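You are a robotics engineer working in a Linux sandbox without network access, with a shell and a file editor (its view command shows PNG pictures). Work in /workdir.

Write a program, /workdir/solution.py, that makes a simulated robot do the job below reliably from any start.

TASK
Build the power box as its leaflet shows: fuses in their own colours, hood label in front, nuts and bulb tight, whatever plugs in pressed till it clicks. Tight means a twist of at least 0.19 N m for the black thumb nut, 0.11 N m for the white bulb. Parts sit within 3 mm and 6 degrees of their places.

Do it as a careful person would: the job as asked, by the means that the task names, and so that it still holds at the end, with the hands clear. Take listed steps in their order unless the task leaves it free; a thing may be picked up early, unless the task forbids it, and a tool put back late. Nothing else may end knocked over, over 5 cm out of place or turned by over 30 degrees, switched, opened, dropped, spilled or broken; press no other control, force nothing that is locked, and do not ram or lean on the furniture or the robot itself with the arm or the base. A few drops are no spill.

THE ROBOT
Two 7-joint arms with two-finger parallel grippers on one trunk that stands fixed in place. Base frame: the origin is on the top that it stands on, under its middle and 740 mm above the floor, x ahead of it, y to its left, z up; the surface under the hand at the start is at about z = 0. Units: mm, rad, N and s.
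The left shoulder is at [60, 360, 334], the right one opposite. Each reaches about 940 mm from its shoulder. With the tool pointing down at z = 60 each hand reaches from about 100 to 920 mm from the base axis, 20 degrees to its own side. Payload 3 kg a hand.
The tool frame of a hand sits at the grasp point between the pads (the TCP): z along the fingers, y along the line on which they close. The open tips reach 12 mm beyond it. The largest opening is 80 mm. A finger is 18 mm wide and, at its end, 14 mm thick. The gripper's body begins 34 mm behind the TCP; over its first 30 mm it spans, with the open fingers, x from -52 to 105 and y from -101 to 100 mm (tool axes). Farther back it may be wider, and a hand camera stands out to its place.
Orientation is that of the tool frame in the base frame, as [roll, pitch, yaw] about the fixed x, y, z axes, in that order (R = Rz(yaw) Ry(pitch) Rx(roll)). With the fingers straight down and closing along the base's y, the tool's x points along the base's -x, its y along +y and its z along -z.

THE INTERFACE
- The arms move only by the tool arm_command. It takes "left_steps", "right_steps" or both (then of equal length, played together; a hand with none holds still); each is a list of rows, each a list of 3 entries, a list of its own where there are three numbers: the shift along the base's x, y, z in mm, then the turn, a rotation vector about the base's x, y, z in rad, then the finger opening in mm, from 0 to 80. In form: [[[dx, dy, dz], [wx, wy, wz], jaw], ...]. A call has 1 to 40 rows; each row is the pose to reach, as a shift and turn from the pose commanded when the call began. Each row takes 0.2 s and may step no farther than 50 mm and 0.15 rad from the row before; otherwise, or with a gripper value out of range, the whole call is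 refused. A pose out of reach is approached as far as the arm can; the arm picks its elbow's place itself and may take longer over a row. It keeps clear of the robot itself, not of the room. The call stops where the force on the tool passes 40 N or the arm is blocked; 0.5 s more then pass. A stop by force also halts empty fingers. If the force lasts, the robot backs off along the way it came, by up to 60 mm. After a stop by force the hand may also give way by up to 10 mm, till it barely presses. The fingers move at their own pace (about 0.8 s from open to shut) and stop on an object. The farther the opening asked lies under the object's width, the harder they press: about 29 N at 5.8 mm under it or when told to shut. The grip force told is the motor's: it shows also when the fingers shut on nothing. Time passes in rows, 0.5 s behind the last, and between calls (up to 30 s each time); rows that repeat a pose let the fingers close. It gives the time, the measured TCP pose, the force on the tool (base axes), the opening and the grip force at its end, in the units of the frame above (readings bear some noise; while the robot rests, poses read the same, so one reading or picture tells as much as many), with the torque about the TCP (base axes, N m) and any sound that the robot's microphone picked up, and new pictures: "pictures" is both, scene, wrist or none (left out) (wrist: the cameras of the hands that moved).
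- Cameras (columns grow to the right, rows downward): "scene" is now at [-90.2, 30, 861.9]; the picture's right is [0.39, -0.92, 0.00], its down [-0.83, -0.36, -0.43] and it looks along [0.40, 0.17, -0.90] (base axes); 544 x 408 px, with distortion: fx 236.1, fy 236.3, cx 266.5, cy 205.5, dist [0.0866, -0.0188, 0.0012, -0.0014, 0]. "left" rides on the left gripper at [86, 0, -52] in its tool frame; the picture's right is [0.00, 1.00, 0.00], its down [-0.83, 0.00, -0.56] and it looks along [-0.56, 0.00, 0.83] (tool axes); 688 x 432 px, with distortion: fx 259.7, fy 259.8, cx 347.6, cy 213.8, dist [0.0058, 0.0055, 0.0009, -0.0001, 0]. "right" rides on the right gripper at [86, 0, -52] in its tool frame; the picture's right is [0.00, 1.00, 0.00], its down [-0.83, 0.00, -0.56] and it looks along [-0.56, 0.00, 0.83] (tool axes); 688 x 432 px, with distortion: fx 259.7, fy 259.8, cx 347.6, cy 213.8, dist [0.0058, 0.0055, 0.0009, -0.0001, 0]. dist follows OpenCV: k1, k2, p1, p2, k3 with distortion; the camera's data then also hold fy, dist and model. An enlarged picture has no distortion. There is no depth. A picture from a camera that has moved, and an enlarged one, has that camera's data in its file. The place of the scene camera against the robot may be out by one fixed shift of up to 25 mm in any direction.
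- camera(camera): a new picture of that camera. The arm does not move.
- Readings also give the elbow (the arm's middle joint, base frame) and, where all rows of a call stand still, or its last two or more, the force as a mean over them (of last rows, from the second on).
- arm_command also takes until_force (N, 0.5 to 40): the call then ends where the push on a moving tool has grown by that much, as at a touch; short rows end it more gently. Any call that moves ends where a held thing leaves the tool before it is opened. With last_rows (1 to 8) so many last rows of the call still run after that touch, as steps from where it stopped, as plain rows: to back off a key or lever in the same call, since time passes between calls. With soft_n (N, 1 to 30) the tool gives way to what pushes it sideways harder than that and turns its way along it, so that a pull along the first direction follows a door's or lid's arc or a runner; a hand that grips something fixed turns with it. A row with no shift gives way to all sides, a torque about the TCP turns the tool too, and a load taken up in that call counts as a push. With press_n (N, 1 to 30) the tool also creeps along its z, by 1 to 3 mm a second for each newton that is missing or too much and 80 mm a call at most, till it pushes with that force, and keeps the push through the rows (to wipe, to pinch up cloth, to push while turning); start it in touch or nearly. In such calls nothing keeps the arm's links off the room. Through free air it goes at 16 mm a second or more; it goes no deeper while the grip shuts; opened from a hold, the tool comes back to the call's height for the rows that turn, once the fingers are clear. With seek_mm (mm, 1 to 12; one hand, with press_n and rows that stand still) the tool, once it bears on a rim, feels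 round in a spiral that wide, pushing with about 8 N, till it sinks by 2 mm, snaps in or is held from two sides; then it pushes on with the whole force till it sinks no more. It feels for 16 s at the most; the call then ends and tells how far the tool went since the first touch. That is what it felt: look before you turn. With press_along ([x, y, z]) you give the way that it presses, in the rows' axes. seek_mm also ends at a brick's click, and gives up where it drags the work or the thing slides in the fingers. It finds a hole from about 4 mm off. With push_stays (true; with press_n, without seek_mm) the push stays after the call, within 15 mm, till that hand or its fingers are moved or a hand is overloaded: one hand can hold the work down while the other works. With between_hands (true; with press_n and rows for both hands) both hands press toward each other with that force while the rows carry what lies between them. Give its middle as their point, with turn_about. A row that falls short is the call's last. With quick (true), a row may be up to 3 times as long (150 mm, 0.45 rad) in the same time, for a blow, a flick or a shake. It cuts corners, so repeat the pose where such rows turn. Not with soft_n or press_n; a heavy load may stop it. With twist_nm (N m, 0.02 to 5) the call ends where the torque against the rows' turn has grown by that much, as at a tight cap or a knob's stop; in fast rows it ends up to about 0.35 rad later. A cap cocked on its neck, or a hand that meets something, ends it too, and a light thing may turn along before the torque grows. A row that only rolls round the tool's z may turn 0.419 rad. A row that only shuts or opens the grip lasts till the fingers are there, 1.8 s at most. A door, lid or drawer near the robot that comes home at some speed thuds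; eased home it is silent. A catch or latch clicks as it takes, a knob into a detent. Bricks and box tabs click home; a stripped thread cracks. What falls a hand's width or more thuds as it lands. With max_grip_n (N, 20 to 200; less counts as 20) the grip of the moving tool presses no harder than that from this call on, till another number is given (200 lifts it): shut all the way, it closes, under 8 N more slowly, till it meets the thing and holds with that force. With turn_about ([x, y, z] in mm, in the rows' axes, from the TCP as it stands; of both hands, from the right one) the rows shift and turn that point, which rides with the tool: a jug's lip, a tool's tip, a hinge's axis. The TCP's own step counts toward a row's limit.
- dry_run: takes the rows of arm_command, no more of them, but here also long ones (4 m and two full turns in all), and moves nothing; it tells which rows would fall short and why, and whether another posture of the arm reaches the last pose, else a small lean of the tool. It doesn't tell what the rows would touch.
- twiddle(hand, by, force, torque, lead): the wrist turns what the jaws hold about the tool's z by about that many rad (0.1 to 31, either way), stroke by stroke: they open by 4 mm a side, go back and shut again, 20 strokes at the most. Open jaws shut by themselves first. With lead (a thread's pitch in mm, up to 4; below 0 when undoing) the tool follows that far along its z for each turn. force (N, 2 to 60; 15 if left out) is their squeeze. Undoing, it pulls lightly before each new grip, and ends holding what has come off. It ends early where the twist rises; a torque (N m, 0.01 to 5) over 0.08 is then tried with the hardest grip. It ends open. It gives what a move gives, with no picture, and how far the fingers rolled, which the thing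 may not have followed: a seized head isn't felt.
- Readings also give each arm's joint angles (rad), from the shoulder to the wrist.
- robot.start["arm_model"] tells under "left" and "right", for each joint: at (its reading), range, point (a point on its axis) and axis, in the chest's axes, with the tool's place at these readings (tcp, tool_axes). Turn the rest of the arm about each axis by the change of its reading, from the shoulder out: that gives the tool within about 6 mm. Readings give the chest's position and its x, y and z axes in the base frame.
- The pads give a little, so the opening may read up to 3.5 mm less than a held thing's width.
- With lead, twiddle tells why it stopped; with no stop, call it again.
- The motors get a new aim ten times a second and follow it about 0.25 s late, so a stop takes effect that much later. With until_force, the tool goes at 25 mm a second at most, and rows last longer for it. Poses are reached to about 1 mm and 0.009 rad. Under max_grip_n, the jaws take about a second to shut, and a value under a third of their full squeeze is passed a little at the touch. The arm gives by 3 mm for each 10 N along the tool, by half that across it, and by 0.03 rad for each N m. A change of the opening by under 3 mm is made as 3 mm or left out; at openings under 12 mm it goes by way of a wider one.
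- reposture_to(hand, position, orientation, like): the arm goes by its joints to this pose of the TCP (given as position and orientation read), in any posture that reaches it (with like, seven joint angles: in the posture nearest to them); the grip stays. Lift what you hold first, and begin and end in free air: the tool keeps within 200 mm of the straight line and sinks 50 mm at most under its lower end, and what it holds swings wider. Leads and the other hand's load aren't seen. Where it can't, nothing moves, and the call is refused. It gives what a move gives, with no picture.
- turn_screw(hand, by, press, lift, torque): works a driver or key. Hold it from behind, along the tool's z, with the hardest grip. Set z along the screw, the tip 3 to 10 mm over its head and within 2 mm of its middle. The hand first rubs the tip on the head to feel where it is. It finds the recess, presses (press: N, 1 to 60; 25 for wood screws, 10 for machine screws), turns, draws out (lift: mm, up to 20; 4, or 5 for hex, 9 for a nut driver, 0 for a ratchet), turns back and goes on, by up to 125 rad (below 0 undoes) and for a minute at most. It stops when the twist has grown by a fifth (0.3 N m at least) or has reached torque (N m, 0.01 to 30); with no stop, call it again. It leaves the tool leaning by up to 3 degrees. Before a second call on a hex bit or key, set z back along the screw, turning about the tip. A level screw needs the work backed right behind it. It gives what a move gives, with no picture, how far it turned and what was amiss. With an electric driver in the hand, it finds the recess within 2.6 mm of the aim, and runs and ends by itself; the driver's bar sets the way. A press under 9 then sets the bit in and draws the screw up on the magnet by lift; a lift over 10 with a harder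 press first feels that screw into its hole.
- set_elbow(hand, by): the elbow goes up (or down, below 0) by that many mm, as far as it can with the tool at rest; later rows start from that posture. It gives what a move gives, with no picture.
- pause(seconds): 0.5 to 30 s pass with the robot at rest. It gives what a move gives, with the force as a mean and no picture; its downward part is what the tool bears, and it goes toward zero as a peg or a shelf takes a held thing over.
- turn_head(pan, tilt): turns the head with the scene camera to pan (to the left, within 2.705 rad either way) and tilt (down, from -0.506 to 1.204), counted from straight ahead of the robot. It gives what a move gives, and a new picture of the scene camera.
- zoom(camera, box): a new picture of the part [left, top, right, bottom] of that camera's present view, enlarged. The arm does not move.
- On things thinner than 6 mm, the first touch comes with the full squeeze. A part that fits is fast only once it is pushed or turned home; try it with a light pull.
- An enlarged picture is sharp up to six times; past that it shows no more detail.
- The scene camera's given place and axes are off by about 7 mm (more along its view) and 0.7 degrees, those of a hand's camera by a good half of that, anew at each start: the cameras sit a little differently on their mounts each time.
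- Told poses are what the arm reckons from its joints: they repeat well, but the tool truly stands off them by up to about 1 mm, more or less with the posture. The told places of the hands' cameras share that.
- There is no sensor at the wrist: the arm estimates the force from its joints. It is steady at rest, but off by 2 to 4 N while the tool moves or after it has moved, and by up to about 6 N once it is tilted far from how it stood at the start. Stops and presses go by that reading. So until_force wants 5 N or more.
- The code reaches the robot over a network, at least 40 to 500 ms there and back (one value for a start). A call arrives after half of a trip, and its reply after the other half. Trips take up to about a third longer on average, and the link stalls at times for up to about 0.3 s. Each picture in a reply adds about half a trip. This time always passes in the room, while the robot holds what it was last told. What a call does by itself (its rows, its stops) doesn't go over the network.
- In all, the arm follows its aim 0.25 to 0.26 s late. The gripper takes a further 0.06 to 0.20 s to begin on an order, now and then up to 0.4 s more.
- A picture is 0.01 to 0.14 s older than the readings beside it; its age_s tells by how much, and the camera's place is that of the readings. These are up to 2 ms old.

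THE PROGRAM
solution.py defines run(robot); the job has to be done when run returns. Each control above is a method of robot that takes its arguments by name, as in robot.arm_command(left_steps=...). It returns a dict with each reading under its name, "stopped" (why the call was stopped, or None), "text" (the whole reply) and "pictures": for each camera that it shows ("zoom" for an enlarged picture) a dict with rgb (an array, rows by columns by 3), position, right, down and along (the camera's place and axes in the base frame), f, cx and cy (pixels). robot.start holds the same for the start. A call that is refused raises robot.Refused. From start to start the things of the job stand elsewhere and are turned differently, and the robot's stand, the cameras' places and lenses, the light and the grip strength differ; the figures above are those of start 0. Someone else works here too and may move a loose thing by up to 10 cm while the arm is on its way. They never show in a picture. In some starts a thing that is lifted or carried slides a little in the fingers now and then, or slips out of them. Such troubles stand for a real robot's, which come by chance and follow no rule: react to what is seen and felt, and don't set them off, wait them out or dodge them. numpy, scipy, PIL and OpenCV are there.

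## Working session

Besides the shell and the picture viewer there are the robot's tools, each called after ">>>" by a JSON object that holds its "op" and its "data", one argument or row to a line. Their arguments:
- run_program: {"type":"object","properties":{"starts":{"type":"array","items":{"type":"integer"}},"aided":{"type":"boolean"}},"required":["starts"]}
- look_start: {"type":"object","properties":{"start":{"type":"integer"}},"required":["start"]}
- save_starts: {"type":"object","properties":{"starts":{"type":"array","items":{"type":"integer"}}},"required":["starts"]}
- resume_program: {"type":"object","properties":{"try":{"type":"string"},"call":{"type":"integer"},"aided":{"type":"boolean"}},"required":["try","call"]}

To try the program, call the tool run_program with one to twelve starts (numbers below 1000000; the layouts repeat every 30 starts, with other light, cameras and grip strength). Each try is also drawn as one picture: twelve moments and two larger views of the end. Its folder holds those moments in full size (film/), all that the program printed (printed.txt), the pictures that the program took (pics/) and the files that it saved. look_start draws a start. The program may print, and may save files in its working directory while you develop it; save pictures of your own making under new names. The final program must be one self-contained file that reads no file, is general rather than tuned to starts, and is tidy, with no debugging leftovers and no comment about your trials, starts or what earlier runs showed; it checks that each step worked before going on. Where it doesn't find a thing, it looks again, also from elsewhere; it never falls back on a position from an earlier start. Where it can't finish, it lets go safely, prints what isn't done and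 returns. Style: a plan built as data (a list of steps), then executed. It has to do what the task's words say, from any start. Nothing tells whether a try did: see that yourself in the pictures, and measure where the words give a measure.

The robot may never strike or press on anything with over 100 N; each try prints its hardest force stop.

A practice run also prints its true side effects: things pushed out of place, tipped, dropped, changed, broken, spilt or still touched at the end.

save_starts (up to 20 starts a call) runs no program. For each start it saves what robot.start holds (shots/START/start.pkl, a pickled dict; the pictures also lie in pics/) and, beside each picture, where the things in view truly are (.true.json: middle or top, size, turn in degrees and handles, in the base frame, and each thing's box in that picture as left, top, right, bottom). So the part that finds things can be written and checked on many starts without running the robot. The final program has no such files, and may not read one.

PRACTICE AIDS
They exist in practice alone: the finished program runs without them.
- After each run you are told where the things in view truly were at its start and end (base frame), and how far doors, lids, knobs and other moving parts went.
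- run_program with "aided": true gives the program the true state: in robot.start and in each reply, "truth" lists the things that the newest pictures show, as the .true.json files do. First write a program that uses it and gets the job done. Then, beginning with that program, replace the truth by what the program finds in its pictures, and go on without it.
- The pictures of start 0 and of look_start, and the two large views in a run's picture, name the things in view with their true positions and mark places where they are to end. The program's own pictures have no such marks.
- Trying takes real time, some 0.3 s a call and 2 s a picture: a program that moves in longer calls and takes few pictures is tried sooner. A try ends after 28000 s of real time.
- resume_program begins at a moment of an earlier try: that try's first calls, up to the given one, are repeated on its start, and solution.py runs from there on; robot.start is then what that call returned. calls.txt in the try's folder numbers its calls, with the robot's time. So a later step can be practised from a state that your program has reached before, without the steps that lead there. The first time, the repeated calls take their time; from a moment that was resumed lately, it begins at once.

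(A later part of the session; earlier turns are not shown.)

>>> {"op": "resume_program", "data": {
  "try": "runs/035_start110",
  "call": 450
}}

```text
start 110: the program ran to its end; ended at 814 s after 114 calls; force stops 0; side effects: none; picture: runs/039_start110/film.png
truly, at the start (base frame, mm): power box chassis middle [258.0, 131.0, 51.0], turned -77.0 degrees; large blue cell middle [162.0, -142.0, 34.0], turned 136.0 degrees; large blue cell middle [344.0, -189.0, 34.0], turned -87.0 degrees; large blue cell middle [97.0, 47.0, 34.0], turned 79.0 degrees; large blue cell middle [328.0, -64.0, 34.0], turned -88.0 degrees; large blue cell middle [544.0, -186.0, 34.0], turned 22.0 degrees; large blue cell middle [272.0, -175.0, 34.0], turned -74.0 degrees; contact plate middle [427.0, 239.0, 9.0], turned -94.0 degrees; red fuse middle [445.0, -20.0, 25.0], turned -90.0 degrees; blue fuse middle [445.0, -80.0, 25.0], turned -90.0 degrees; yellow relay middle [516.0, 29.0, 20.0], turned 106.0 degrees; charger board middle [445.0, -189.0, 34.0], turned -90.0 degrees; black thumb nut middle [399.0, 74.0, 8.0], turned -107.0 degrees; black thumb nut middle [443.0, 70.0, 8.0], turned 0.0 degrees; orange hood middle [314.0, 535.0, 68.0], turned 52.0 degrees; red isolator plug middle [462.0, -306.0, 21.0], turned -105.0 degrees
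truly, at the end (base frame, mm): power box chassis middle [257.0, 130.0, 51.0], turned -77.0 degrees; large blue cell middle [231.0, 125.0, 48.0], turned -97.0 degrees; large blue cell middle [222.0, 163.0, 48.0], turned 19.0 degrees; large blue cell middle [213.0, 203.0, 48.0], turned 95.0 degrees; large blue cell middle [264.0, 214.0, 48.0], turned -115.0 degrees; large blue cell middle [273.0, 175.0, 48.0], turned 108.0 degrees; large blue cell middle [283.0, 135.0, 48.0], turned -158.0 degrees; contact plate middle [248.0, 169.0, 91.0], turned -77.0 degrees; red fuse middle [234.0, 44.0, 35.0], turned 103.0 degrees; blue fuse middle [316.0, 64.0, 35.0], turned -77.0 degrees; yellow relay middle [275.0, 55.0, 38.0], turned -77.0 degrees; charger board middle [284.0, 14.0, 43.0], turned 103.0 degrees; black thumb nut middle [232.0, 239.0, 95.0], turned -120.0 degrees; black thumb nut middle [264.0, 99.0, 95.0], turned -17.0 degrees; orange hood middle [314.0, 535.0, 68.0], turned 52.0 degrees; white bulb middle [243.0, -354.0, 33.0], turned -94.0 degrees
built 13 calls 544 cpu 4 MB 212
```

```bash
cd /workdir; sed -E 's/ q .*//; s/  */ /g; s/arm_co r //; s/\(0.0 0.0 0.0 /(/' runs/039_start110/log.txt | awk '/twist_nm|r5.7|fit|==|!!|--/' | cut -c1-140 | sed -E 's/-> t [0-9.]+//; s/stopped in row ([0-9]+).*torque grew.*Tz/STOP\1 Tz/'
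```

```text
== state 0430 call 430
-- screw thumb nut [231.2 238.5 94.9] [-17.2 -0.2 -0.3] cpu 0
 fit reach_for thumb nut 0.74 n197 [ 2.4 -1.7 -2.3 0.1 -0. -0. ] 
 fit reach_for thumb nut 0.73 n401 [-2.8 1.8 -3.4 -0.6 0. -0.1] 
445 9x(r165.0 j15) twist_nm=0.25  231.8 239.4 101.5 F 2.4 3.5 0.9 w 24.8 36.7 Tz -0.09
447 9x(r165.0 j15) twist_nm=0.25  232.0 239.3 101.3 F 2.7 4.4 0.6 w 25.1 37.2 Tz -0.07
449 9x(r165.0 j15) twist_nm=0.25  231.7 239.1 101.9 F 1.4 -2.0 1.8 w 24.8 35.4 stopped in row 4 (right hand): the torque grew by t
453 2x(r5.7 j15)  231.8 239.3 100.9 F 1.2 1.9 -0.3 w 24.8 37.0 Tz 0.2
454 2x(r5.7 j15)  231.8 239.3 100.9 F 1.1 2.8 2.6 w 24.8 37.0 Tz 0.26
455 2x(r5.7 j15)  231.8 239.3 100.9 F 2.3 4.2 0.3 w 24.8 36.8 Tz 0.28
456 2x(r5.7 j15)  231.8 239.3 101.0 F 3.2 3.4 1.2 w 24.8 37.5 Tz 0.34
457 2x(r5.7 j15)  231.9 239.2 101.0 F 2.5 0.9 3.0 w 24.8 36.8 Tz 0.43
458 2x(r5.7 j15)  231.9 239.0 100.9 F 2.8 5.6 0.4 w 24.8 37.4 Tz 0.43
 fit inspect chassis 0.60 n275 [-0.3 -0.4 -0. -0. 0. 0.3] 
 fit inspect thumb nut 0.76 0.77 n197 [ 1.8 -0.6 0.8 0.8 1. -0.1] 
==== done thumb nut 1 onto its stud
== state 0462 call 462
-- take thumb nut [442.3 68.1 1.5] [162.6 -0.1 -0.2] right cost 0.0 jaw 31 [442.3 68.1 16.5] [ -47.4 0.2 -179.9] cpu 1
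 fit examine chassis 0.57 n166 [-0.4 0.5 0.7 -0.1 0. -0.3] 
 fit reach_for thumb nut 0.78 n401 [ 0.2 -0.1 0.2 -0.2 -0.1 -0.1] 
 fit check_hold thumb nut 0.75 0.75 0.76 n172 [-0.6 -1. 0.1 0.1 1. -0. ] 
== state 0475 call 475
-- deliver thumb nut [440.6 67.7 50.7] [162.5 0.3 0.8] cpu 2
 fit check_hold thumb nut 0.77 0.79 0.79 n170 [-0.2 -0.2 0.1 -0.1 0.1 -0. ] 
 fit check_host chassis 0.66 0.66 n1000 [ 0.5 -0.1 -0.9 -0.3 -0.1 0.4] 
 fit enter chassis 0.89 n70 [-0.3 -0.2 0. 0. 0. -0. ] 
 fit inspect chassis 0.66 n995 [ 0.2 0.4 -0.1 -0.1 -0.1 0.1] 
 fit inspect thumb nut 0.75 0.74 n200 [-0.3 -0.3 0. -0.8 -0.1 0. ] 
== state 0490 call 490
-- screw thumb nut [263.1 98. 94.4] [178.2 -0.2 1. ] cpu 3
 fit reach_for thumb nut 0.77 n200 [ 0.1 0. 0.3 -0.3 -0. 0. ] 
 fit reach_for thumb nut 0.70 n401 [-0.4 0. -0.7 -0.1 0.3 0.1] 
504 9x(r165.0 j15) twist_nm=0.25  265.0 99.0 105.7 F 5.7 2.0 -0.5 w 25.1 37.4 Tz -0.1
506 9x(r165.0 j15) twist_nm=0.25  264.7 99.0 105.4 F 5.9 2.0 -0.6 w 24.8 35.2 Tz -0.04
508 9x(r165.0 j15) twist_nm=0.25  265.0 98.9 105.2 F 6.7 1.9 0.4 w 25.1 37.2 Tz -0.11
510 9x(r165.0 j15) twist_nm=0.25  264.4 99.0 105.0 F 3.8 1.4 0.0 w 24.8 34.9 Tz -0.05
512 9x(r165.0 j15) twist_nm=0.25  264.8 98.9 104.9 F 6.2 1.2 0.4 w 25.1 36.8 Tz 0.09
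514 9x(r165.0 j15) twist_nm=0.25  264.9 98.8 105.0 F 3.8 0.7 0.0 w 24.8 35.6 Tz -0.09
516 9x(r165.0 j15) twist_nm=0.25  264.5 98.9 105.0 F 3.6 1.5 0.7 w 25.1 37.2 Tz -0.12
518 9x(r165.0 j15) twist_nm=0.25  264.6 99.1 105.2 F 1.9 0.2 0.8 w 24.4 35.2 Tz -0.02
520 9x(r165.0 j15) twist_nm=0.25  264.6 98.8 105.4 F 5.6 2.7 -0.3 w 25.1 35.2 Tz 0.14
522 9x(r165.0 j15) twist_nm=0.25  264.9 98.9 105.1 F 6.3 1.5 0.2 w 24.8 35.5 Tz 0.0
524 9x(r165.0 j15) twist_nm=0.25  264.4 98.8 104.7 F 6.2 1.8 1.4 w 25.1 37.4 Tz 0.01
526 9x(r165.0 j15) twist_nm=0.25  264.1 99.0 105.1 F 4.4 2.3 -0.3 w 24.4 35.4 Tz -0.09
528 9x(r165.0 j15) twist_nm=0.25  264.2 99.0 104.8 F 3.8 2.1 -0.2 w 25.1 35.5 Tz -0.02
530 9x(r165.0 j15) twist_nm=0.25  264.0 99.1 105.6 F 1.1 -1.7 1.9 w 24.4 35.4 stopped in row 4 (right hand): the torque grew by th
534 2x(r5.7 j15)  263.3 99.8 106.2 F 4.4 1.8 0.3 w 24.8 33.8 Tz 0.2
535 2x(r5.7 j15)  263.3 99.9 106.2 F 3.4 6.0 0.2 w 24.8 33.7 Tz 0.19
536 2x(r5.7 j15)  263.4 99.9 106.2 F 4.0 5.8 -0.4 w 24.8 34.1 Tz 0.27
537 2x(r5.7 j15)  263.5 100.0 106.2 F 5.7 6.6 0.1 w 24.8 34.4 Tz 0.36
538 2x(r5.7 j15)  263.8 99.5 106.2 F 6.0 3.8 1.1 w 25.1 35.5 Tz 0.16
539 2x(r5.7 j15)  263.7 99.7 106.3 F 5.8 4.5 0.5 w 25.1 35.2 Tz 0.04
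 fit inspect chassis 0.68 n979 [-0.3 -0.4 0.1 -0. -0. -0.1] 
 fit inspect thumb nut 0.76 0.76 n200 [ 0.6 0. 0.2 -0.4 0.1 -0. ] 
==== done thumb nut 2 onto its stud
```

>>> {"op": "run_program", "data": {
  "starts": [120,121,122,123,124,125,127,138,141,143]
}}

```text
start 120: the program ran to its end; ended at 1067 s after 806 calls; force stops 0; side effects: none; picture: runs/040_start120/film.png
truly, at the start (base frame, mm): power box chassis middle [252.0, 179.0, 51.0], turned -95.0 degrees; large blue cell middle [94.0, 80.0, 34.0], turned -170.0 degrees; large blue cell middle [262.0, -22.0, 34.0], turned 94.0 degrees; large blue cell middle [249.0, -90.0, 34.0], turned 104.0 degrees; large blue cell middle [538.0, -120.0, 34.0], turned 176.0 degrees; large blue cell middle [84.0, -116.0, 34.0], turned -70.0 degrees; large blue cell middle [542.0, -62.0, 34.0], turned 120.0 degrees; contact plate middle [421.0, 328.0, 9.0], turned -102.0 degrees; red fuse middle [395.0, 30.0, 25.0], turned -90.0 degrees; blue fuse middle [395.0, -30.0, 25.0], turned -90.0 degrees; yellow relay middle [437.0, 187.0, 20.0], turned 88.0 degrees; charger board middle [395.0, -139.0, 34.0], turned -90.0 degrees; black thumb nut middle [388.0, 158.0, 8.0], turned -121.0 degrees; black thumb nut middle [456.0, 141.0, 8.0], turned 101.0 degrees; orange hood middle [387.0, 592.0, 68.0], turned 128.0 degrees; red isolator plug middle [395.0, -190.0, 27.0], turned -90.0 degrees
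truly, at the end (base frame, mm): power box chassis middle [252.0, 179.0, 51.0], turned -95.0 degrees; large blue cell middle [282.0, 216.0, 48.0], turned -113.0 degrees; large blue cell middle [230.0, 221.0, 48.0], turned 174.0 degrees; contact plate middle [255.0, 220.0, 91.0], turned -96.0 degrees; black thumb nut middle [249.0, 147.0, 95.0], turned 99.0 degrees; orange hood middle [252.0, 179.0, 82.0], turned -95.0 degrees; red isolator plug middle [243.0, 88.0, 142.0], turned -101.0 degrees; white bulb middle [261.0, 271.0, 155.0], turned -57.0 degrees; power box leaflet middle [601.0, 204.0, 133.0], turned -92.0 degrees
relay into its socket: there is too little room at the relay
contact plate over the studs: the contact plate isn't where it was
built 16 calls 803 cpu 87 MB 336

start 121: the program ran to its end; ended at 1447 s after 1060 calls; force stops 0; side effects: none; picture: runs/040_start121/film.png
truly, at the start (base frame, mm): power box chassis middle [216.0, -108.0, 51.0], turned -119.0 degrees; large blue cell middle [537.0, -439.0, 34.0], turned 174.0 degrees; large blue cell middle [302.0, -327.0, 34.0], turned -110.0 degrees; large blue cell middle [587.0, -523.0, 34.0], turned 139.0 degrees; large blue cell middle [421.0, -642.0, 34.0], turned 78.0 degrees; large blue cell middle [240.0, -607.0, 34.0], turned -12.0 degrees; contact plate middle [434.0, -21.0, 9.0], turned -95.0 degrees; red fuse middle [435.0, -311.0, 25.0], turned -91.0 degrees; blue fuse middle [434.0, -371.0, 25.0], turned -91.0 degrees; yellow relay middle [302.0, -486.0, 20.0], turned -111.0 degrees; charger board middle [432.0, -480.0, 34.0], turned -91.0 degrees; black thumb nut middle [466.0, -160.0, 8.0], turned -93.0 degrees; black thumb nut middle [408.0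, -210.0, 8.0], turned -172.0 degrees; orange hood middle [307.0, 267.0, 68.0], turned -129.0 degrees; red isolator plug middle [449.0, -596.0, 12.0], turned -7.0 degrees; white bulb middle [346.0, -564.0, 33.0], turned 72.0 degrees
truly, at the end (base frame, mm): power box chassis middle [216.0, -108.0, 51.0], turned -119.0 degrees; large blue cell middle [238.0, -121.0, 48.0], turned 24.0 degrees; large blue cell middle [278.0, -52.0, 48.0], turned 43.0 degrees; large blue cell middle [231.0, -26.0, 48.0], turned -76.0 degrees; large blue cell middle [257.0, -86.0, 48.0], turned 148.0 degrees; large blue cell middle [193.0, -96.0, 48.0], turned -83.0 degrees; large blue cell middle [212.0, -62.0, 48.0], turned 95.0 degrees; contact plate middle [434.0, -21.0, 9.0], turned -95.0 degrees; red fuse middle [141.0, -156.0, 35.0], turned -119.0 degrees; blue fuse middle [214.0, -197.0, 35.0], turned 61.0 degrees; yellow relay middle [178.0, -176.0, 38.0], turned -119.0 degrees; charger board middle [615.0, -476.0, 5.0], turned 150.0 degrees; black thumb nut middle [466.0, -160.0, 8.0], turned -93.0 degrees; black thumb nut middle [408.0, -210.0, 8.0], turned -172.0 degrees; orange hood middle [306.0, 267.0, 68.0], turned -129.0 degrees; red isolator plug middle [449.0, -596.0, 12.0], turned -7.0 degrees
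cell 4 into its well: the cell slipped out of the fingers
relay into its socket: the relay is turned otherwise than was thought
charger board into its slot: the charger board didn't go in
charger board into its slot: the charger board slipped out of the fingers
built 9 calls 1060 cpu 302 MB 329

start 122: the program ran to its end; ended at 1874 s after 1331 calls; force stops 0; side effects: none; picture: runs/040_start122/film.png
truly, at the start (base frame, mm): power box chassis middle [302.0, 302.0, 51.0], turned 88.0 degrees; large blue cell middle [149.0, 168.0, 34.0], turned 0.0 degrees; large blue cell middle [640.0, -3.0, 34.0], turned -102.0 degrees; large blue cell middle [89.0, 86.0, 34.0], turned 32.0 degrees; large blue cell middle [365.0, 100.0, 34.0], turned 74.0 degrees; large blue cell middle [222.0, -145.0, 34.0], turned 168.0 degrees; large blue cell middle [237.0, 78.0, 34.0], turned 76.0 degrees; contact plate middle [460.0, 348.0, 9.0], turned 105.0 degrees; red fuse middle [500.0, 198.0, 5.0], turned -18.0 degrees; blue fuse middle [445.0, 20.0, 25.0], turned -90.0 degrees; yellow relay middle [375.0, -4.0, 20.0], turned -19.0 degrees; charger board middle [445.0, -89.0, 34.0], turned -90.0 degrees; black thumb nut middle [420.0, 219.0, 8.0], turned -72.0 degrees; black thumb nut middle [495.0, 160.0, 8.0], turned -87.0 degrees; orange hood middle [208.0, 616.0, 68.0], turned 158.0 degrees; red isolator plug middle [443.0, -220.0, 21.0], turned 138.0 degrees
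truly, at the end (base frame, mm): power box chassis middle [303.0, 302.0, 51.0], turned 88.0 degrees; large blue cell middle [329.0, 301.0, 48.0], turned 74.0 degrees; large blue cell middle [325.0, 221.0, 48.0], turned 96.0 degrees; contact plate middle [302.0, 262.0, 91.0], turned 88.0 degrees; red fuse middle [347.0, 378.0, 35.0], turned -92.0 degrees; blue fuse middle [263.0, 381.0, 35.0], turned -92.0 degrees; yellow relay middle [305.0, 380.0, 38.0], turned 88.0 degrees; black thumb nut middle [299.0, 190.0, 95.0], turned -115.0 degrees; black thumb nut middle [304.0, 334.0, 95.0], turned -140.0 degrees; orange hood middle [303.0, 302.0, 82.0], turned 88.0 degrees; red isolator plug middle [305.0, 394.0, 142.0], turned 144.0 degrees; white bulb middle [300.0, 210.0, 155.0], turned -136.0 degrees; wooden fuse holder middle [445.0, -30.0, 10.0], turned -90.0 degrees; power box leaflet middle [652.0, 258.0, 133.0], turned -90.0 degrees
cell 2 into its well: the cell slipped out of the fingers
cell 3 into its well: the cell slipped out of the fingers
cell 5 into its well: the cell slipped out of the fingers
built 16 calls 1326 cpu 225 MB 383

start 123: the program ran to its end; ended at 679 s after 635 calls; force stops 0; side effects: none; picture: runs/040_start123/film.png
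truly, at the start (base frame, mm): power box chassis middle [257.0, 284.0, 51.0], turned -91.0 degrees; large blue cell middle [267.0, -86.0, 34.0], turned 149.0 degrees; large blue cell middle [107.0, 225.0, 34.0], turned -55.0 degrees; large blue cell middle [182.0, -90.0, 34.0], turned 34.0 degrees; large blue cell middle [89.0, 138.0, 34.0], turned 67.0 degrees; large blue cell middle [244.0, 20.0, 34.0], turned -126.0 degrees; large blue cell middle [484.0, -161.0, 34.0], turned -37.0 degrees; contact plate middle [409.0, 333.0, 9.0], turned -87.0 degrees; red fuse middle [395.0, 80.0, 25.0], turned -90.0 degrees; blue fuse middle [396.0, -39.0, 25.0], turned 125.0 degrees; yellow relay middle [520.0, -33.0, 20.0], turned -126.0 degrees; charger board middle [395.0, -89.0, 34.0], turned -90.0 degrees; black thumb nut middle [402.0, 207.0, 8.0], turned -99.0 degrees; black thumb nut middle [300.0, 52.0, 8.0], turned -94.0 degrees; orange hood middle [243.0, 630.0, 68.0], turned 153.0 degrees; red isolator plug middle [395.0, -140.0, 27.0], turned -90.0 degrees
truly, at the end (base frame, mm): power box chassis middle [257.0, 284.0, 51.0], turned -91.0 degrees; large blue cell middle [231.0, 284.0, 48.0], turned 74.0 degrees; large blue cell middle [232.0, 324.0, 48.0], turned -82.0 degrees; large blue cell middle [233.0, 365.0, 48.0], turned 52.0 degrees; contact plate middle [258.0, 324.0, 91.0], turned 89.0 degrees; red fuse middle [214.0, 207.0, 35.0], turned -91.0 degrees; blue fuse middle [298.0, 206.0, 35.0], turned 89.0 degrees; yellow relay middle [256.0, 207.0, 38.0], turned -91.0 degrees; charger board middle [256.0, 165.0, 43.0], turned -91.0 degrees; black thumb nut middle [402.0, 207.0, 8.0], turned -99.0 degrees; black thumb nut middle [259.0, 396.0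, 101.0], turned -94.0 degrees; orange hood middle [243.0, 630.0, 68.0], turned 153.0 degrees; red isolator plug middle [395.0, -140.0, 27.0], turned -90.0 degrees; white bulb middle [213.0, -186.0, 39.0], turned -123.0 degrees; power box leaflet middle [581.0, 315.0, 133.0], turned -90.0 degrees
thumb nut 1 onto its stud: the arm didn't get where it was sent
thumb nut 1 onto its stud: the robot finds no way there
thumb nut 1 onto its stud: the robot finds no way there
thumb nut 1 onto its stud: the robot finds no way there
thumb nut 1 onto its stud: the robot finds no way there
thumb nut 1 onto its stud: the arm didn't get where it was sent
thumb nut 1 onto its stud: the robot finds no way there
thumb nut 1 onto its stud: the arm didn't get where it was sent
thumb nut 1 onto its stud: the arm didn't get where it was sent
thumb nut 1 onto its stud: the robot finds no way there
thumb nut 1 onto its stud: the robot finds no way there
thumb nut 1 onto its stud: the robot finds no way there
thumb nut 1 onto its stud: the robot finds no way there
thumb nut 1 onto its stud: the arm didn't get where it was sent
thumb nut 1 onto its stud: the robot finds no way there
thumb nut 1 onto its stud: the arm didn't get where it was sent
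thumb nut 1 onto its stud: the arm didn't get where it was sent
thumb nut 1 onto its stud: the arm didn't get where it was sent
thumb nut 1 onto its stud: the arm didn't get where it was sent
thumb nut 1 onto its stud: the arm didn't get where it was sent
thumb nut 1 onto its stud: the arm didn't get where it was sent
thumb nut 1 onto its stud: the arm didn't get where it was sent
thumb nut 1 onto its stud: the arm didn't get where it was sent
thumb nut 1 onto its stud: the arm didn't get where it was sent
thumb nut 1 onto its stud: the arm didn't get where it was sent
thumb nut 1 onto its stud: the arm didn't get where it was sent
built 11 calls 513 cpu 93 MB 531

start 124: the program ran to its end; ended at 1263 s after 909 calls; force stops 5, the hardest at 40 N; side effects: none; picture: runs/040_start124/film.png
truly, at the start (base frame, mm): power box chassis middle [305.0, 250.0, 51.0], turned -90.0 degrees; large blue cell middle [170.0, 254.0, 34.0], turned 58.0 degrees; large blue cell middle [158.0, -39.0, 34.0], turned -2.0 degrees; large blue cell middle [503.0, -257.0, 34.0], turned 132.0 degrees; large blue cell middle [177.0, 183.0, 34.0], turned 99.0 degrees; large blue cell middle [138.0, 17.0, 34.0], turned -114.0 degrees; large blue cell middle [206.0, -94.0, 34.0], turned -32.0 degrees; contact plate middle [455.0, 419.0, 9.0], turned 104.0 degrees; red fuse middle [457.0, 95.0, 25.0], turned -91.0 degrees; blue fuse middle [456.0, -35.0, 26.0], turned -18.0 degrees; yellow relay middle [543.0, 22.0, 14.0], turned 47.0 degrees; charger board middle [455.0, -73.0, 34.0], turned -91.0 degrees; black thumb nut middle [458.0, 274.0, 8.0], turned -99.0 degrees; black thumb nut middle [422.0, 171.0, 8.0], turned -110.0 degrees; orange hood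 middle [280.0, 590.0, 68.0], turned -100.0 degrees; red isolator plug middle [381.0, -106.0, 21.0], turned 11.0 degrees
truly, at the end (base frame, mm): power box chassis middle [305.0, 250.0, 51.0], turned -90.0 degrees; large blue cell middle [279.0, 250.0, 48.0], turned -145.0 degrees; large blue cell middle [279.0, 289.0, 48.0], turned 55.0 degrees; large blue cell middle [331.0, 291.0, 48.0], turned -44.0 degrees; large blue cell middle [279.0, 330.0, 48.0], turned 53.0 degrees; large blue cell middle [330.0, 330.0, 48.0], turned 165.0 degrees; large blue cell middle [331.0, 250.0, 48.0], turned -153.0 degrees; contact plate middle [455.0, 419.0, 9.0], turned 104.0 degrees; red fuse middle [263.0, 172.0, 36.0], turned -90.0 degrees; blue fuse middle [347.0, 172.0, 35.0], turned -90.0 degrees; yellow relay middle [315.0, 0.0, 34.0], turned 59.0 degrees; charger board middle [291.0, -12.0, 34.0], turned -140.0 degrees; black thumb nut middle [458.0, 274.0, 8.0], turned -99.0 degrees; black thumb nut middle [430.0, 183.0, 8.0], turned -121.0 degrees; orange hood middle [280.0, 590.0, 68.0], turned -100.0 degrees; red isolator plug middle [347.0, -143.0, 21.0], turned -97.0 degrees
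cell 5 into its well: the cell slipped out of the fingers
relay into its socket: the relay slipped out of the fingers
relay into its socket: the fingers met something at the relay
relay into its socket: the fingers met something at the relay
relay into its socket: the fingers met something at the relay
relay into its socket: the relay isn't where it was
relay into its socket: the relay isn't where it was
relay into its socket: the relay is out of reach
relay into its socket: the relay isn't where it was
relay into its socket: the relay isn't where it was
relay into its socket: the relay isn't where it was
relay into its socket: the robot finds no way there
relay into its socket: the relay is nowhere to be seen
relay into its socket: the fingers met something at the relay
relay into its socket: the fingers met something at the relay
relay into its socket: the fingers met something at the relay
relay into its socket: the fingers met something at the relay
relay into its socket: the fingers met something at the relay
relay into its socket: the fingers met something at the relay
relay into its socket: the fingers met something at the relay
relay into its socket: the fingers met something at the relay
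relay into its socket: the relay is turned otherwise than was thought
relay into its socket: the arm didn't get where it was sent
relay into its socket: the arm didn't get where it was sent
relay into its socket: the arm didn't get where it was sent
relay into its socket: the arm didn't get where it was sent
relay into its socket: the arm didn't get where it was sent
built 8 calls 904 cpu 214 MB 478

start 125: the program ran to its end; ended at 1181 s after 906 calls; force stops 0; side effects: none; picture: runs/040_start125/film.png
truly, at the start (base frame, mm): power box chassis middle [147.0, -34.0, 51.0], turned 93.0 degrees; large blue cell middle [276.0, -81.0, 34.0], turned -177.0 degrees; large blue cell middle [254.0, -490.0, 34.0], turned 18.0 degrees; large blue cell middle [301.0, -662.0, 34.0], turned 160.0 degrees; large blue cell middle [274.0, -421.0, 34.0], turned -156.0 degrees; large blue cell middle [358.0, -427.0, 34.0], turned 104.0 degrees; contact plate middle [415.0, -34.0, 9.0], turned -82.0 degrees; red fuse middle [473.0, -365.0, 25.0], turned -94.0 degrees; blue fuse middle [469.0, -425.0, 25.0], turned -94.0 degrees; yellow relay middle [290.0, -311.0, 20.0], turned 159.0 degrees; charger board middle [462.0, -534.0, 34.0], turned -94.0 degrees; black thumb nut middle [358.0, -229.0, 8.0], turned -73.0 degrees; black thumb nut middle [336.0, -184.0, 8.0], turned -92.0 degrees; orange hood middle [414.0, 166.0, 68.0], turned 0.0 degrees; red isolator plug middle [459.0, -585.0, 27.0], turned -94.0 degrees; white bulb middle [361.0, -596.0, 33.0], turned -145.0 degrees
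truly, at the end (base frame, mm): power box chassis middle [147.0, -34.0, 51.0], turned 93.0 degrees; contact plate middle [150.0, -74.0, 91.0], turned -87.0 degrees; red fuse middle [185.0, 46.0, 35.0], turned -87.0 degrees; blue fuse middle [101.0, 42.0, 36.0], turned 93.0 degrees; orange hood middle [147.0, -34.0, 82.0], turned 93.0 degrees; white bulb middle [152.0, -126.0, 155.0], turned -60.0 degrees
cell 4 into its well: there is no clear way
cell 4 into its well: there is no clear way
cell 4 into its well: there is no clear way
cell 4 into its well: there is no clear way
cell 4 into its well: there is no clear way
cell 4 into its well: there is no clear way
cell 4 into its well: there is no clear way
cell 4 into its well: there is no clear way
cell 4 into its well: there is no clear way
cell 4 into its well: there is no clear way
cell 4 into its well: there is no clear way
cell 4 into its well: there is no clear way
cell 4 into its well: there is no clear way
cell 4 into its well: there is no clear way
cell 4 into its well: there is no clear way
cell 4 into its well: there is no clear way
cell 4 into its well: there is no clear way
cell 4 into its well: there is no clear way
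built 16 calls 896 cpu 126 MB 476

start 127: the program ran to its end; ended at 1078 s after 747 calls; force stops 0; side effects: none; picture: runs/040_start127/film.png
truly, at the start (base frame, mm): power box chassis middle [170.0, -103.0, 51.0], turned -85.0 degrees; large blue cell middle [611.0, -408.0, 34.0], turned 142.0 degrees; large blue cell middle [287.0, -546.0, 34.0], turned 95.0 degrees; large blue cell middle [387.0, -600.0, 34.0], turned -30.0 degrees; large blue cell middle [332.0, -201.0, 34.0], turned -165.0 degrees; large blue cell middle [234.0, -320.0, 34.0], turned -60.0 degrees; contact plate middle [351.0, -36.0, 9.0], turned 83.0 degrees; red fuse middle [451.0, -247.0, 25.0], turned -90.0 degrees; blue fuse middle [451.0, -307.0, 25.0], turned -90.0 degrees; yellow relay middle [297.0, -303.0, 20.0], turned 53.0 degrees; charger board middle [451.0, -415.0, 34.0], turned -90.0 degrees; black thumb nut middle [435.0, 57.0, 8.0], turned -129.0 degrees; black thumb nut middle [455.0, -23.0, 8.0], turned 36.0 degrees; orange hood middle [335.0, 275.0, 68.0], turned -128.0 degrees; red isolator plug middle [451.0, -467.0, 27.0], turned -90.0 degrees; white bulb middle [275.0, -431.0, 39.0], turned -124.0 degrees
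truly, at the end (base frame, mm): power box chassis middle [170.0, -103.0, 51.0], turned -85.0 degrees; large blue cell middle [141.0, -65.0, 48.0], turned -19.0 degrees; contact plate middle [166.0, -64.0, 91.0], turned 95.0 degrees; red fuse middle [135.0, -184.0, 35.0], turned -85.0 degrees; blue fuse middle [219.0, -178.0, 35.0], turned 95.0 degrees; charger board middle [181.0, -222.0, 43.0], turned -85.0 degrees; black thumb nut middle [160.0, 8.0, 95.0], turned -165.0 degrees; black thumb nut middle [173.0, -135.0, 95.0], turned -56.0 degrees; orange hood middle [170.0, -103.0, 82.0], turned -85.0 degrees; white bulb middle [162.0, -12.0, 155.0], turned -74.0 degrees
cell 6 into its well: there is no clear way
cell 6 into its well: there is no clear way
cell 6 into its well: there is no clear way
cell 6 into its well: there is no clear way
cell 6 into its well: there is no clear way
cell 6 into its well: there is no clear way
cell 6 into its well: there is no clear way
bulb into LAMP: the bulb lies otherwise than was thought
built 16 calls 747 cpu 99 MB 444

start 138: the program ran to its end; ended at 2020 s after 988 calls; force stops 0; side effects: none; picture: runs/040_start138/film.png
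truly, at the start (base frame, mm): power box chassis middle [260.0, 230.0, 51.0], turned 86.0 degrees; large blue cell middle [336.0, -187.0, 34.0], turned 132.0 degrees; large blue cell middle [446.0, 101.0, 34.0], turned -146.0 degrees; large blue cell middle [175.0, -107.0, 34.0], turned 88.0 degrees; large blue cell middle [320.0, -2.0, 34.0], turned 76.0 degrees; large blue cell middle [96.0, 222.0, 34.0], turned -25.0 degrees; large blue cell middle [143.0, 18.0, 34.0], turned -86.0 degrees; contact plate middle [415.0, 330.0, 9.0], turned -95.0 degrees; red fuse middle [424.0, 6.0, 25.0], turned -90.0 degrees; blue fuse middle [425.0, -54.0, 25.0], turned -90.0 degrees; yellow relay middle [30.0, -227.0, 20.0], turned 134.0 degrees; charger board middle [426.0, -163.0, 34.0], turned -90.0 degrees; black thumb nut middle [406.0, 208.0, 8.0], turned -91.0 degrees; black thumb nut middle [384.0, 157.0, 8.0], turned -85.0 degrees; orange hood middle [241.0, 598.0, 68.0], turned -130.0 degrees; red isolator plug middle [446.0, -323.0, 21.0], turned 146.0 degrees
truly, at the end (base frame, mm): power box chassis middle [260.0, 230.0, 51.0], turned 86.0 degrees; large blue cell middle [234.0, 232.0, 48.0], turned -96.0 degrees; contact plate middle [257.0, 190.0, 91.0], turned -94.0 degrees; red fuse middle [308.0, 305.0, 35.0], turned 86.0 degrees; blue fuse middle [224.0, 311.0, 35.0], turned 86.0 degrees; black thumb nut middle [262.0, 261.0, 95.0], turned -131.0 degrees; black thumb nut middle [252.0, 118.0, 95.0], turned -135.0 degrees; orange hood middle [260.0, 230.0, 82.0], turned 86.0 degrees; red isolator plug middle [267.0, 321.0, 142.0], turned 30.0 degrees; white bulb middle [253.0, 138.0, 155.0], turned -21.0 degrees; power box leaflet middle [586.0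, 164.0, 133.0], turned -91.0 degrees; wooden fuse holder middle [425.0, -105.0, 10.0], turned -90.0 degrees; wooden bulb holder middle [255.0, -220.0, 11.0], turned -90.0 degrees
cell 2 into its well: the cell slipped out of the fingers
cell 3 into its well: the cell slipped out of the fingers
cell 5 into its well: the cell slipped out of the fingers
cell 6 into its well: the cell lies otherwise than was thought
relay into its socket: there is no clear way
relay into its socket: there is no clear way
relay into its socket: the arm didn't get where it was sent
relay into its socket: the arm didn't get where it was sent
relay into its socket: the arm didn't get where it was sent
relay into its socket: there is no clear way
relay into its socket: there is no clear way
relay into its socket: the arm didn't get where it was sent
relay into its socket: there is no clear way
relay into its socket: there is no clear way
relay into its socket: the arm didn't get where it was sent
relay into its socket: the arm didn't get where it was sent
relay into its socket: there is no clear way
relay into its socket: there is no clear way
relay into its socket: the arm didn't get where it was sent
relay into its socket: the arm didn't get where it was sent
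relay into its socket: there is no clear way
relay into its socket: there is no clear way
relay into its socket: the arm didn't get where it was sent
relay into its socket: the arm didn't get where it was sent
relay into its socket: there is no clear way
relay into its socket: there is no clear way
plug into MAIN: the plug lies otherwise than was thought
built 16 calls 987 cpu 382 MB 404

start 141: the program ran to its end; ended at 1002 s after 791 calls; force stops 1, the hardest at 42 N; side effects: none; picture: runs/040_start141/film.png
truly, at the start (base frame, mm): power box chassis middle [218.0, 111.0, 51.0], turned 176.0 degrees; large blue cell middle [237.0, -209.0, 34.0], turned -71.0 degrees; large blue cell middle [558.0, -294.0, 34.0], turned -50.0 degrees; large blue cell middle [539.0, -357.0, 34.0], turned -30.0 degrees; large blue cell middle [308.0, -87.0, 34.0], turned -39.0 degrees; large blue cell middle [240.0, -50.0, 34.0], turned -10.0 degrees; large blue cell middle [310.0, -248.0, 34.0], turned 2.0 degrees; contact plate middle [460.0, 205.0, 9.0], turned -73.0 degrees; red fuse middle [333.0, -200.0, 5.0], turned -12.0 degrees; blue fuse middle [434.0, -197.0, 25.0], turned -92.0 degrees; yellow relay middle [188.0, -98.0, 20.0], turned -83.0 degrees; charger board middle [430.0, -305.0, 34.0], turned -92.0 degrees; black thumb nut middle [481.0, -10.0, 8.0], turned -99.0 degrees; black thumb nut middle [428.0, 60.0, 8.0], turned -102.0 degrees; orange hood middle [364.0, 477.0, 68.0], turned -60.0 degrees; red isolator plug middle [407.0, -457.0, 21.0], turned 58.0 degrees
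truly, at the end (base frame, mm): power box chassis middle [218.0, 111.0, 51.0], turned 176.0 degrees; large blue cell middle [259.0, 134.0, 48.0], turned 14.0 degrees; large blue cell middle [219.0, 137.0, 48.0], turned 56.0 degrees; large blue cell middle [216.0, 85.0, 48.0], turned -133.0 degrees; large blue cell middle [296.0, 80.0, 48.0], turned 113.0 degrees; large blue cell middle [300.0, 131.0, 48.0], turned 31.0 degrees; large blue cell middle [256.0, 82.0, 48.0], turned 128.0 degrees; contact plate middle [460.0, 205.0, 9.0], turned -73.0 degrees; red fuse middle [316.0, -200.0, 5.0], turned -28.0 degrees; blue fuse middle [434.0, -197.0, 25.0], turned -92.0 degrees; yellow relay middle [188.0, -98.0, 20.0], turned -83.0 degrees; charger board middle [430.0, -305.0, 34.0], turned -92.0 degrees; black thumb nut middle [481.0, -10.0, 8.0], turned -99.0 degrees; black thumb nut middle [428.0, 60.0, 8.0], turned -102.0 degrees; orange hood middle [364.0, 477.0, 68.0], turned -60.0 degrees; red isolator plug middle [407.0, -457.0, 21.0], turned 58.0 degrees
built 6 calls 791 cpu 237 MB 324

start 143: the program ran to its end; ended at 754 s after 564 calls; force stops 3, the hardest at 40 N; side effects: none; picture: runs/040_start143/film.png
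truly, at the start (base frame, mm): power box chassis middle [290.0, 148.0, 51.0], turned -94.0 degrees; large blue cell middle [269.0, -367.0, 34.0], turned 175.0 degrees; large blue cell middle [377.0, -47.0, 34.0], turned -63.0 degrees; large blue cell middle [352.0, -339.0, 34.0], turned -116.0 degrees; large blue cell middle [151.0, -246.0, 34.0], turned 133.0 degrees; large blue cell middle [175.0, -67.0, 34.0], turned 56.0 degrees; large blue cell middle [492.0, -336.0, 34.0], turned 168.0 degrees; contact plate middle [478.0, 266.0, 9.0], turned -97.0 degrees; red fuse middle [447.0, 53.0, 15.0], turned 42.0 degrees; blue fuse middle [460.0, -162.0, 26.0], turned 177.0 degrees; yellow relay middle [156.0, -177.0, 20.0], turned -18.0 degrees; charger board middle [477.0, -199.0, 34.0], turned -93.0 degrees; black thumb nut middle [414.0, 135.0, 8.0], turned -114.0 degrees; black thumb nut middle [412.0, 74.0, 8.0], turned 72.0 degrees; orange hood middle [291.0, 569.0, 68.0], turned -62.0 degrees; red isolator plug middle [475.0, -250.0, 27.0], turned -93.0 degrees
truly, at the end (base frame, mm): power box chassis middle [290.0, 148.0, 51.0], turned -94.0 degrees; large blue cell middle [264.0, 150.0, 48.0], turned 128.0 degrees; large blue cell middle [270.0, 229.0, 48.0], turned -65.0 degrees; large blue cell middle [267.0, 190.0, 48.0], turned -74.0 degrees; large blue cell middle [317.0, 147.0, 48.0], turned 141.0 degrees; large blue cell middle [322.0, 226.0, 48.0], turned -173.0 degrees; large blue cell middle [320.0, 186.0, 48.0], turned -111.0 degrees; contact plate middle [478.0, 266.0, 9.0], turned -97.0 degrees; red fuse middle [466.0, 131.0, 15.0], turned -139.0 degrees; blue fuse middle [460.0, -162.0, 26.0], turned 177.0 degrees; yellow relay middle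 [156.0, -177.0, 20.0], turned -18.0 degrees; charger board middle [477.0, -199.0, 34.0], turned -93.0 degrees; black thumb nut middle [414.0, 135.0, 8.0], turned -114.0 degrees; black thumb nut middle [412.0, 74.0, 8.0], turned 72.0 degrees; orange hood middle [291.0, 569.0, 68.0], turned -62.0 degrees; red isolator plug middle [475.0, -250.0, 27.0], turned -93.0 degrees
red fuse into the red holder: the red fuse lies otherwise than was thought
built 6 calls 559 cpu 180 MB 329
```

```bash
cd /workdir; ls; wc -l src/*.py; ls runs | tail -15
```

```text
dev
pics
runs
shots
snap
solution.py
src
start0
   247 src/10_geometry.py
   185 src/20_view.py
    86 src/30_kinematics.py
   233 src/40_parts.py
   236 src/50_search.py
   287 src/60_room.py
   219 src/70_arm.py
   133 src/80_bench.py
   155 src/85_lookout.py
   443 src/90_job.py
  2224 total
## Context 7
Simulation runs elsewhere; up to 12 starts run in parallel (my program ~300 MB each -> use <=10). A batch takes ~45-60 min.
Wrist Tz noise +-0.08; nut torque rises 0.7 Nm/rad, fingers slip at ~0.35. twiddle replaced by own strokes + measured proof. dev/ctx.sh RUN = setbacks with context, dev/stat.py RUNS = support statistics.
035_start110
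036_start110
037_start110
038_start110
039_start110
040_start120
040_start121
040_start122
040_start123
040_start124
040_start125
040_start127
040_start138
040_start141
040_start143
```

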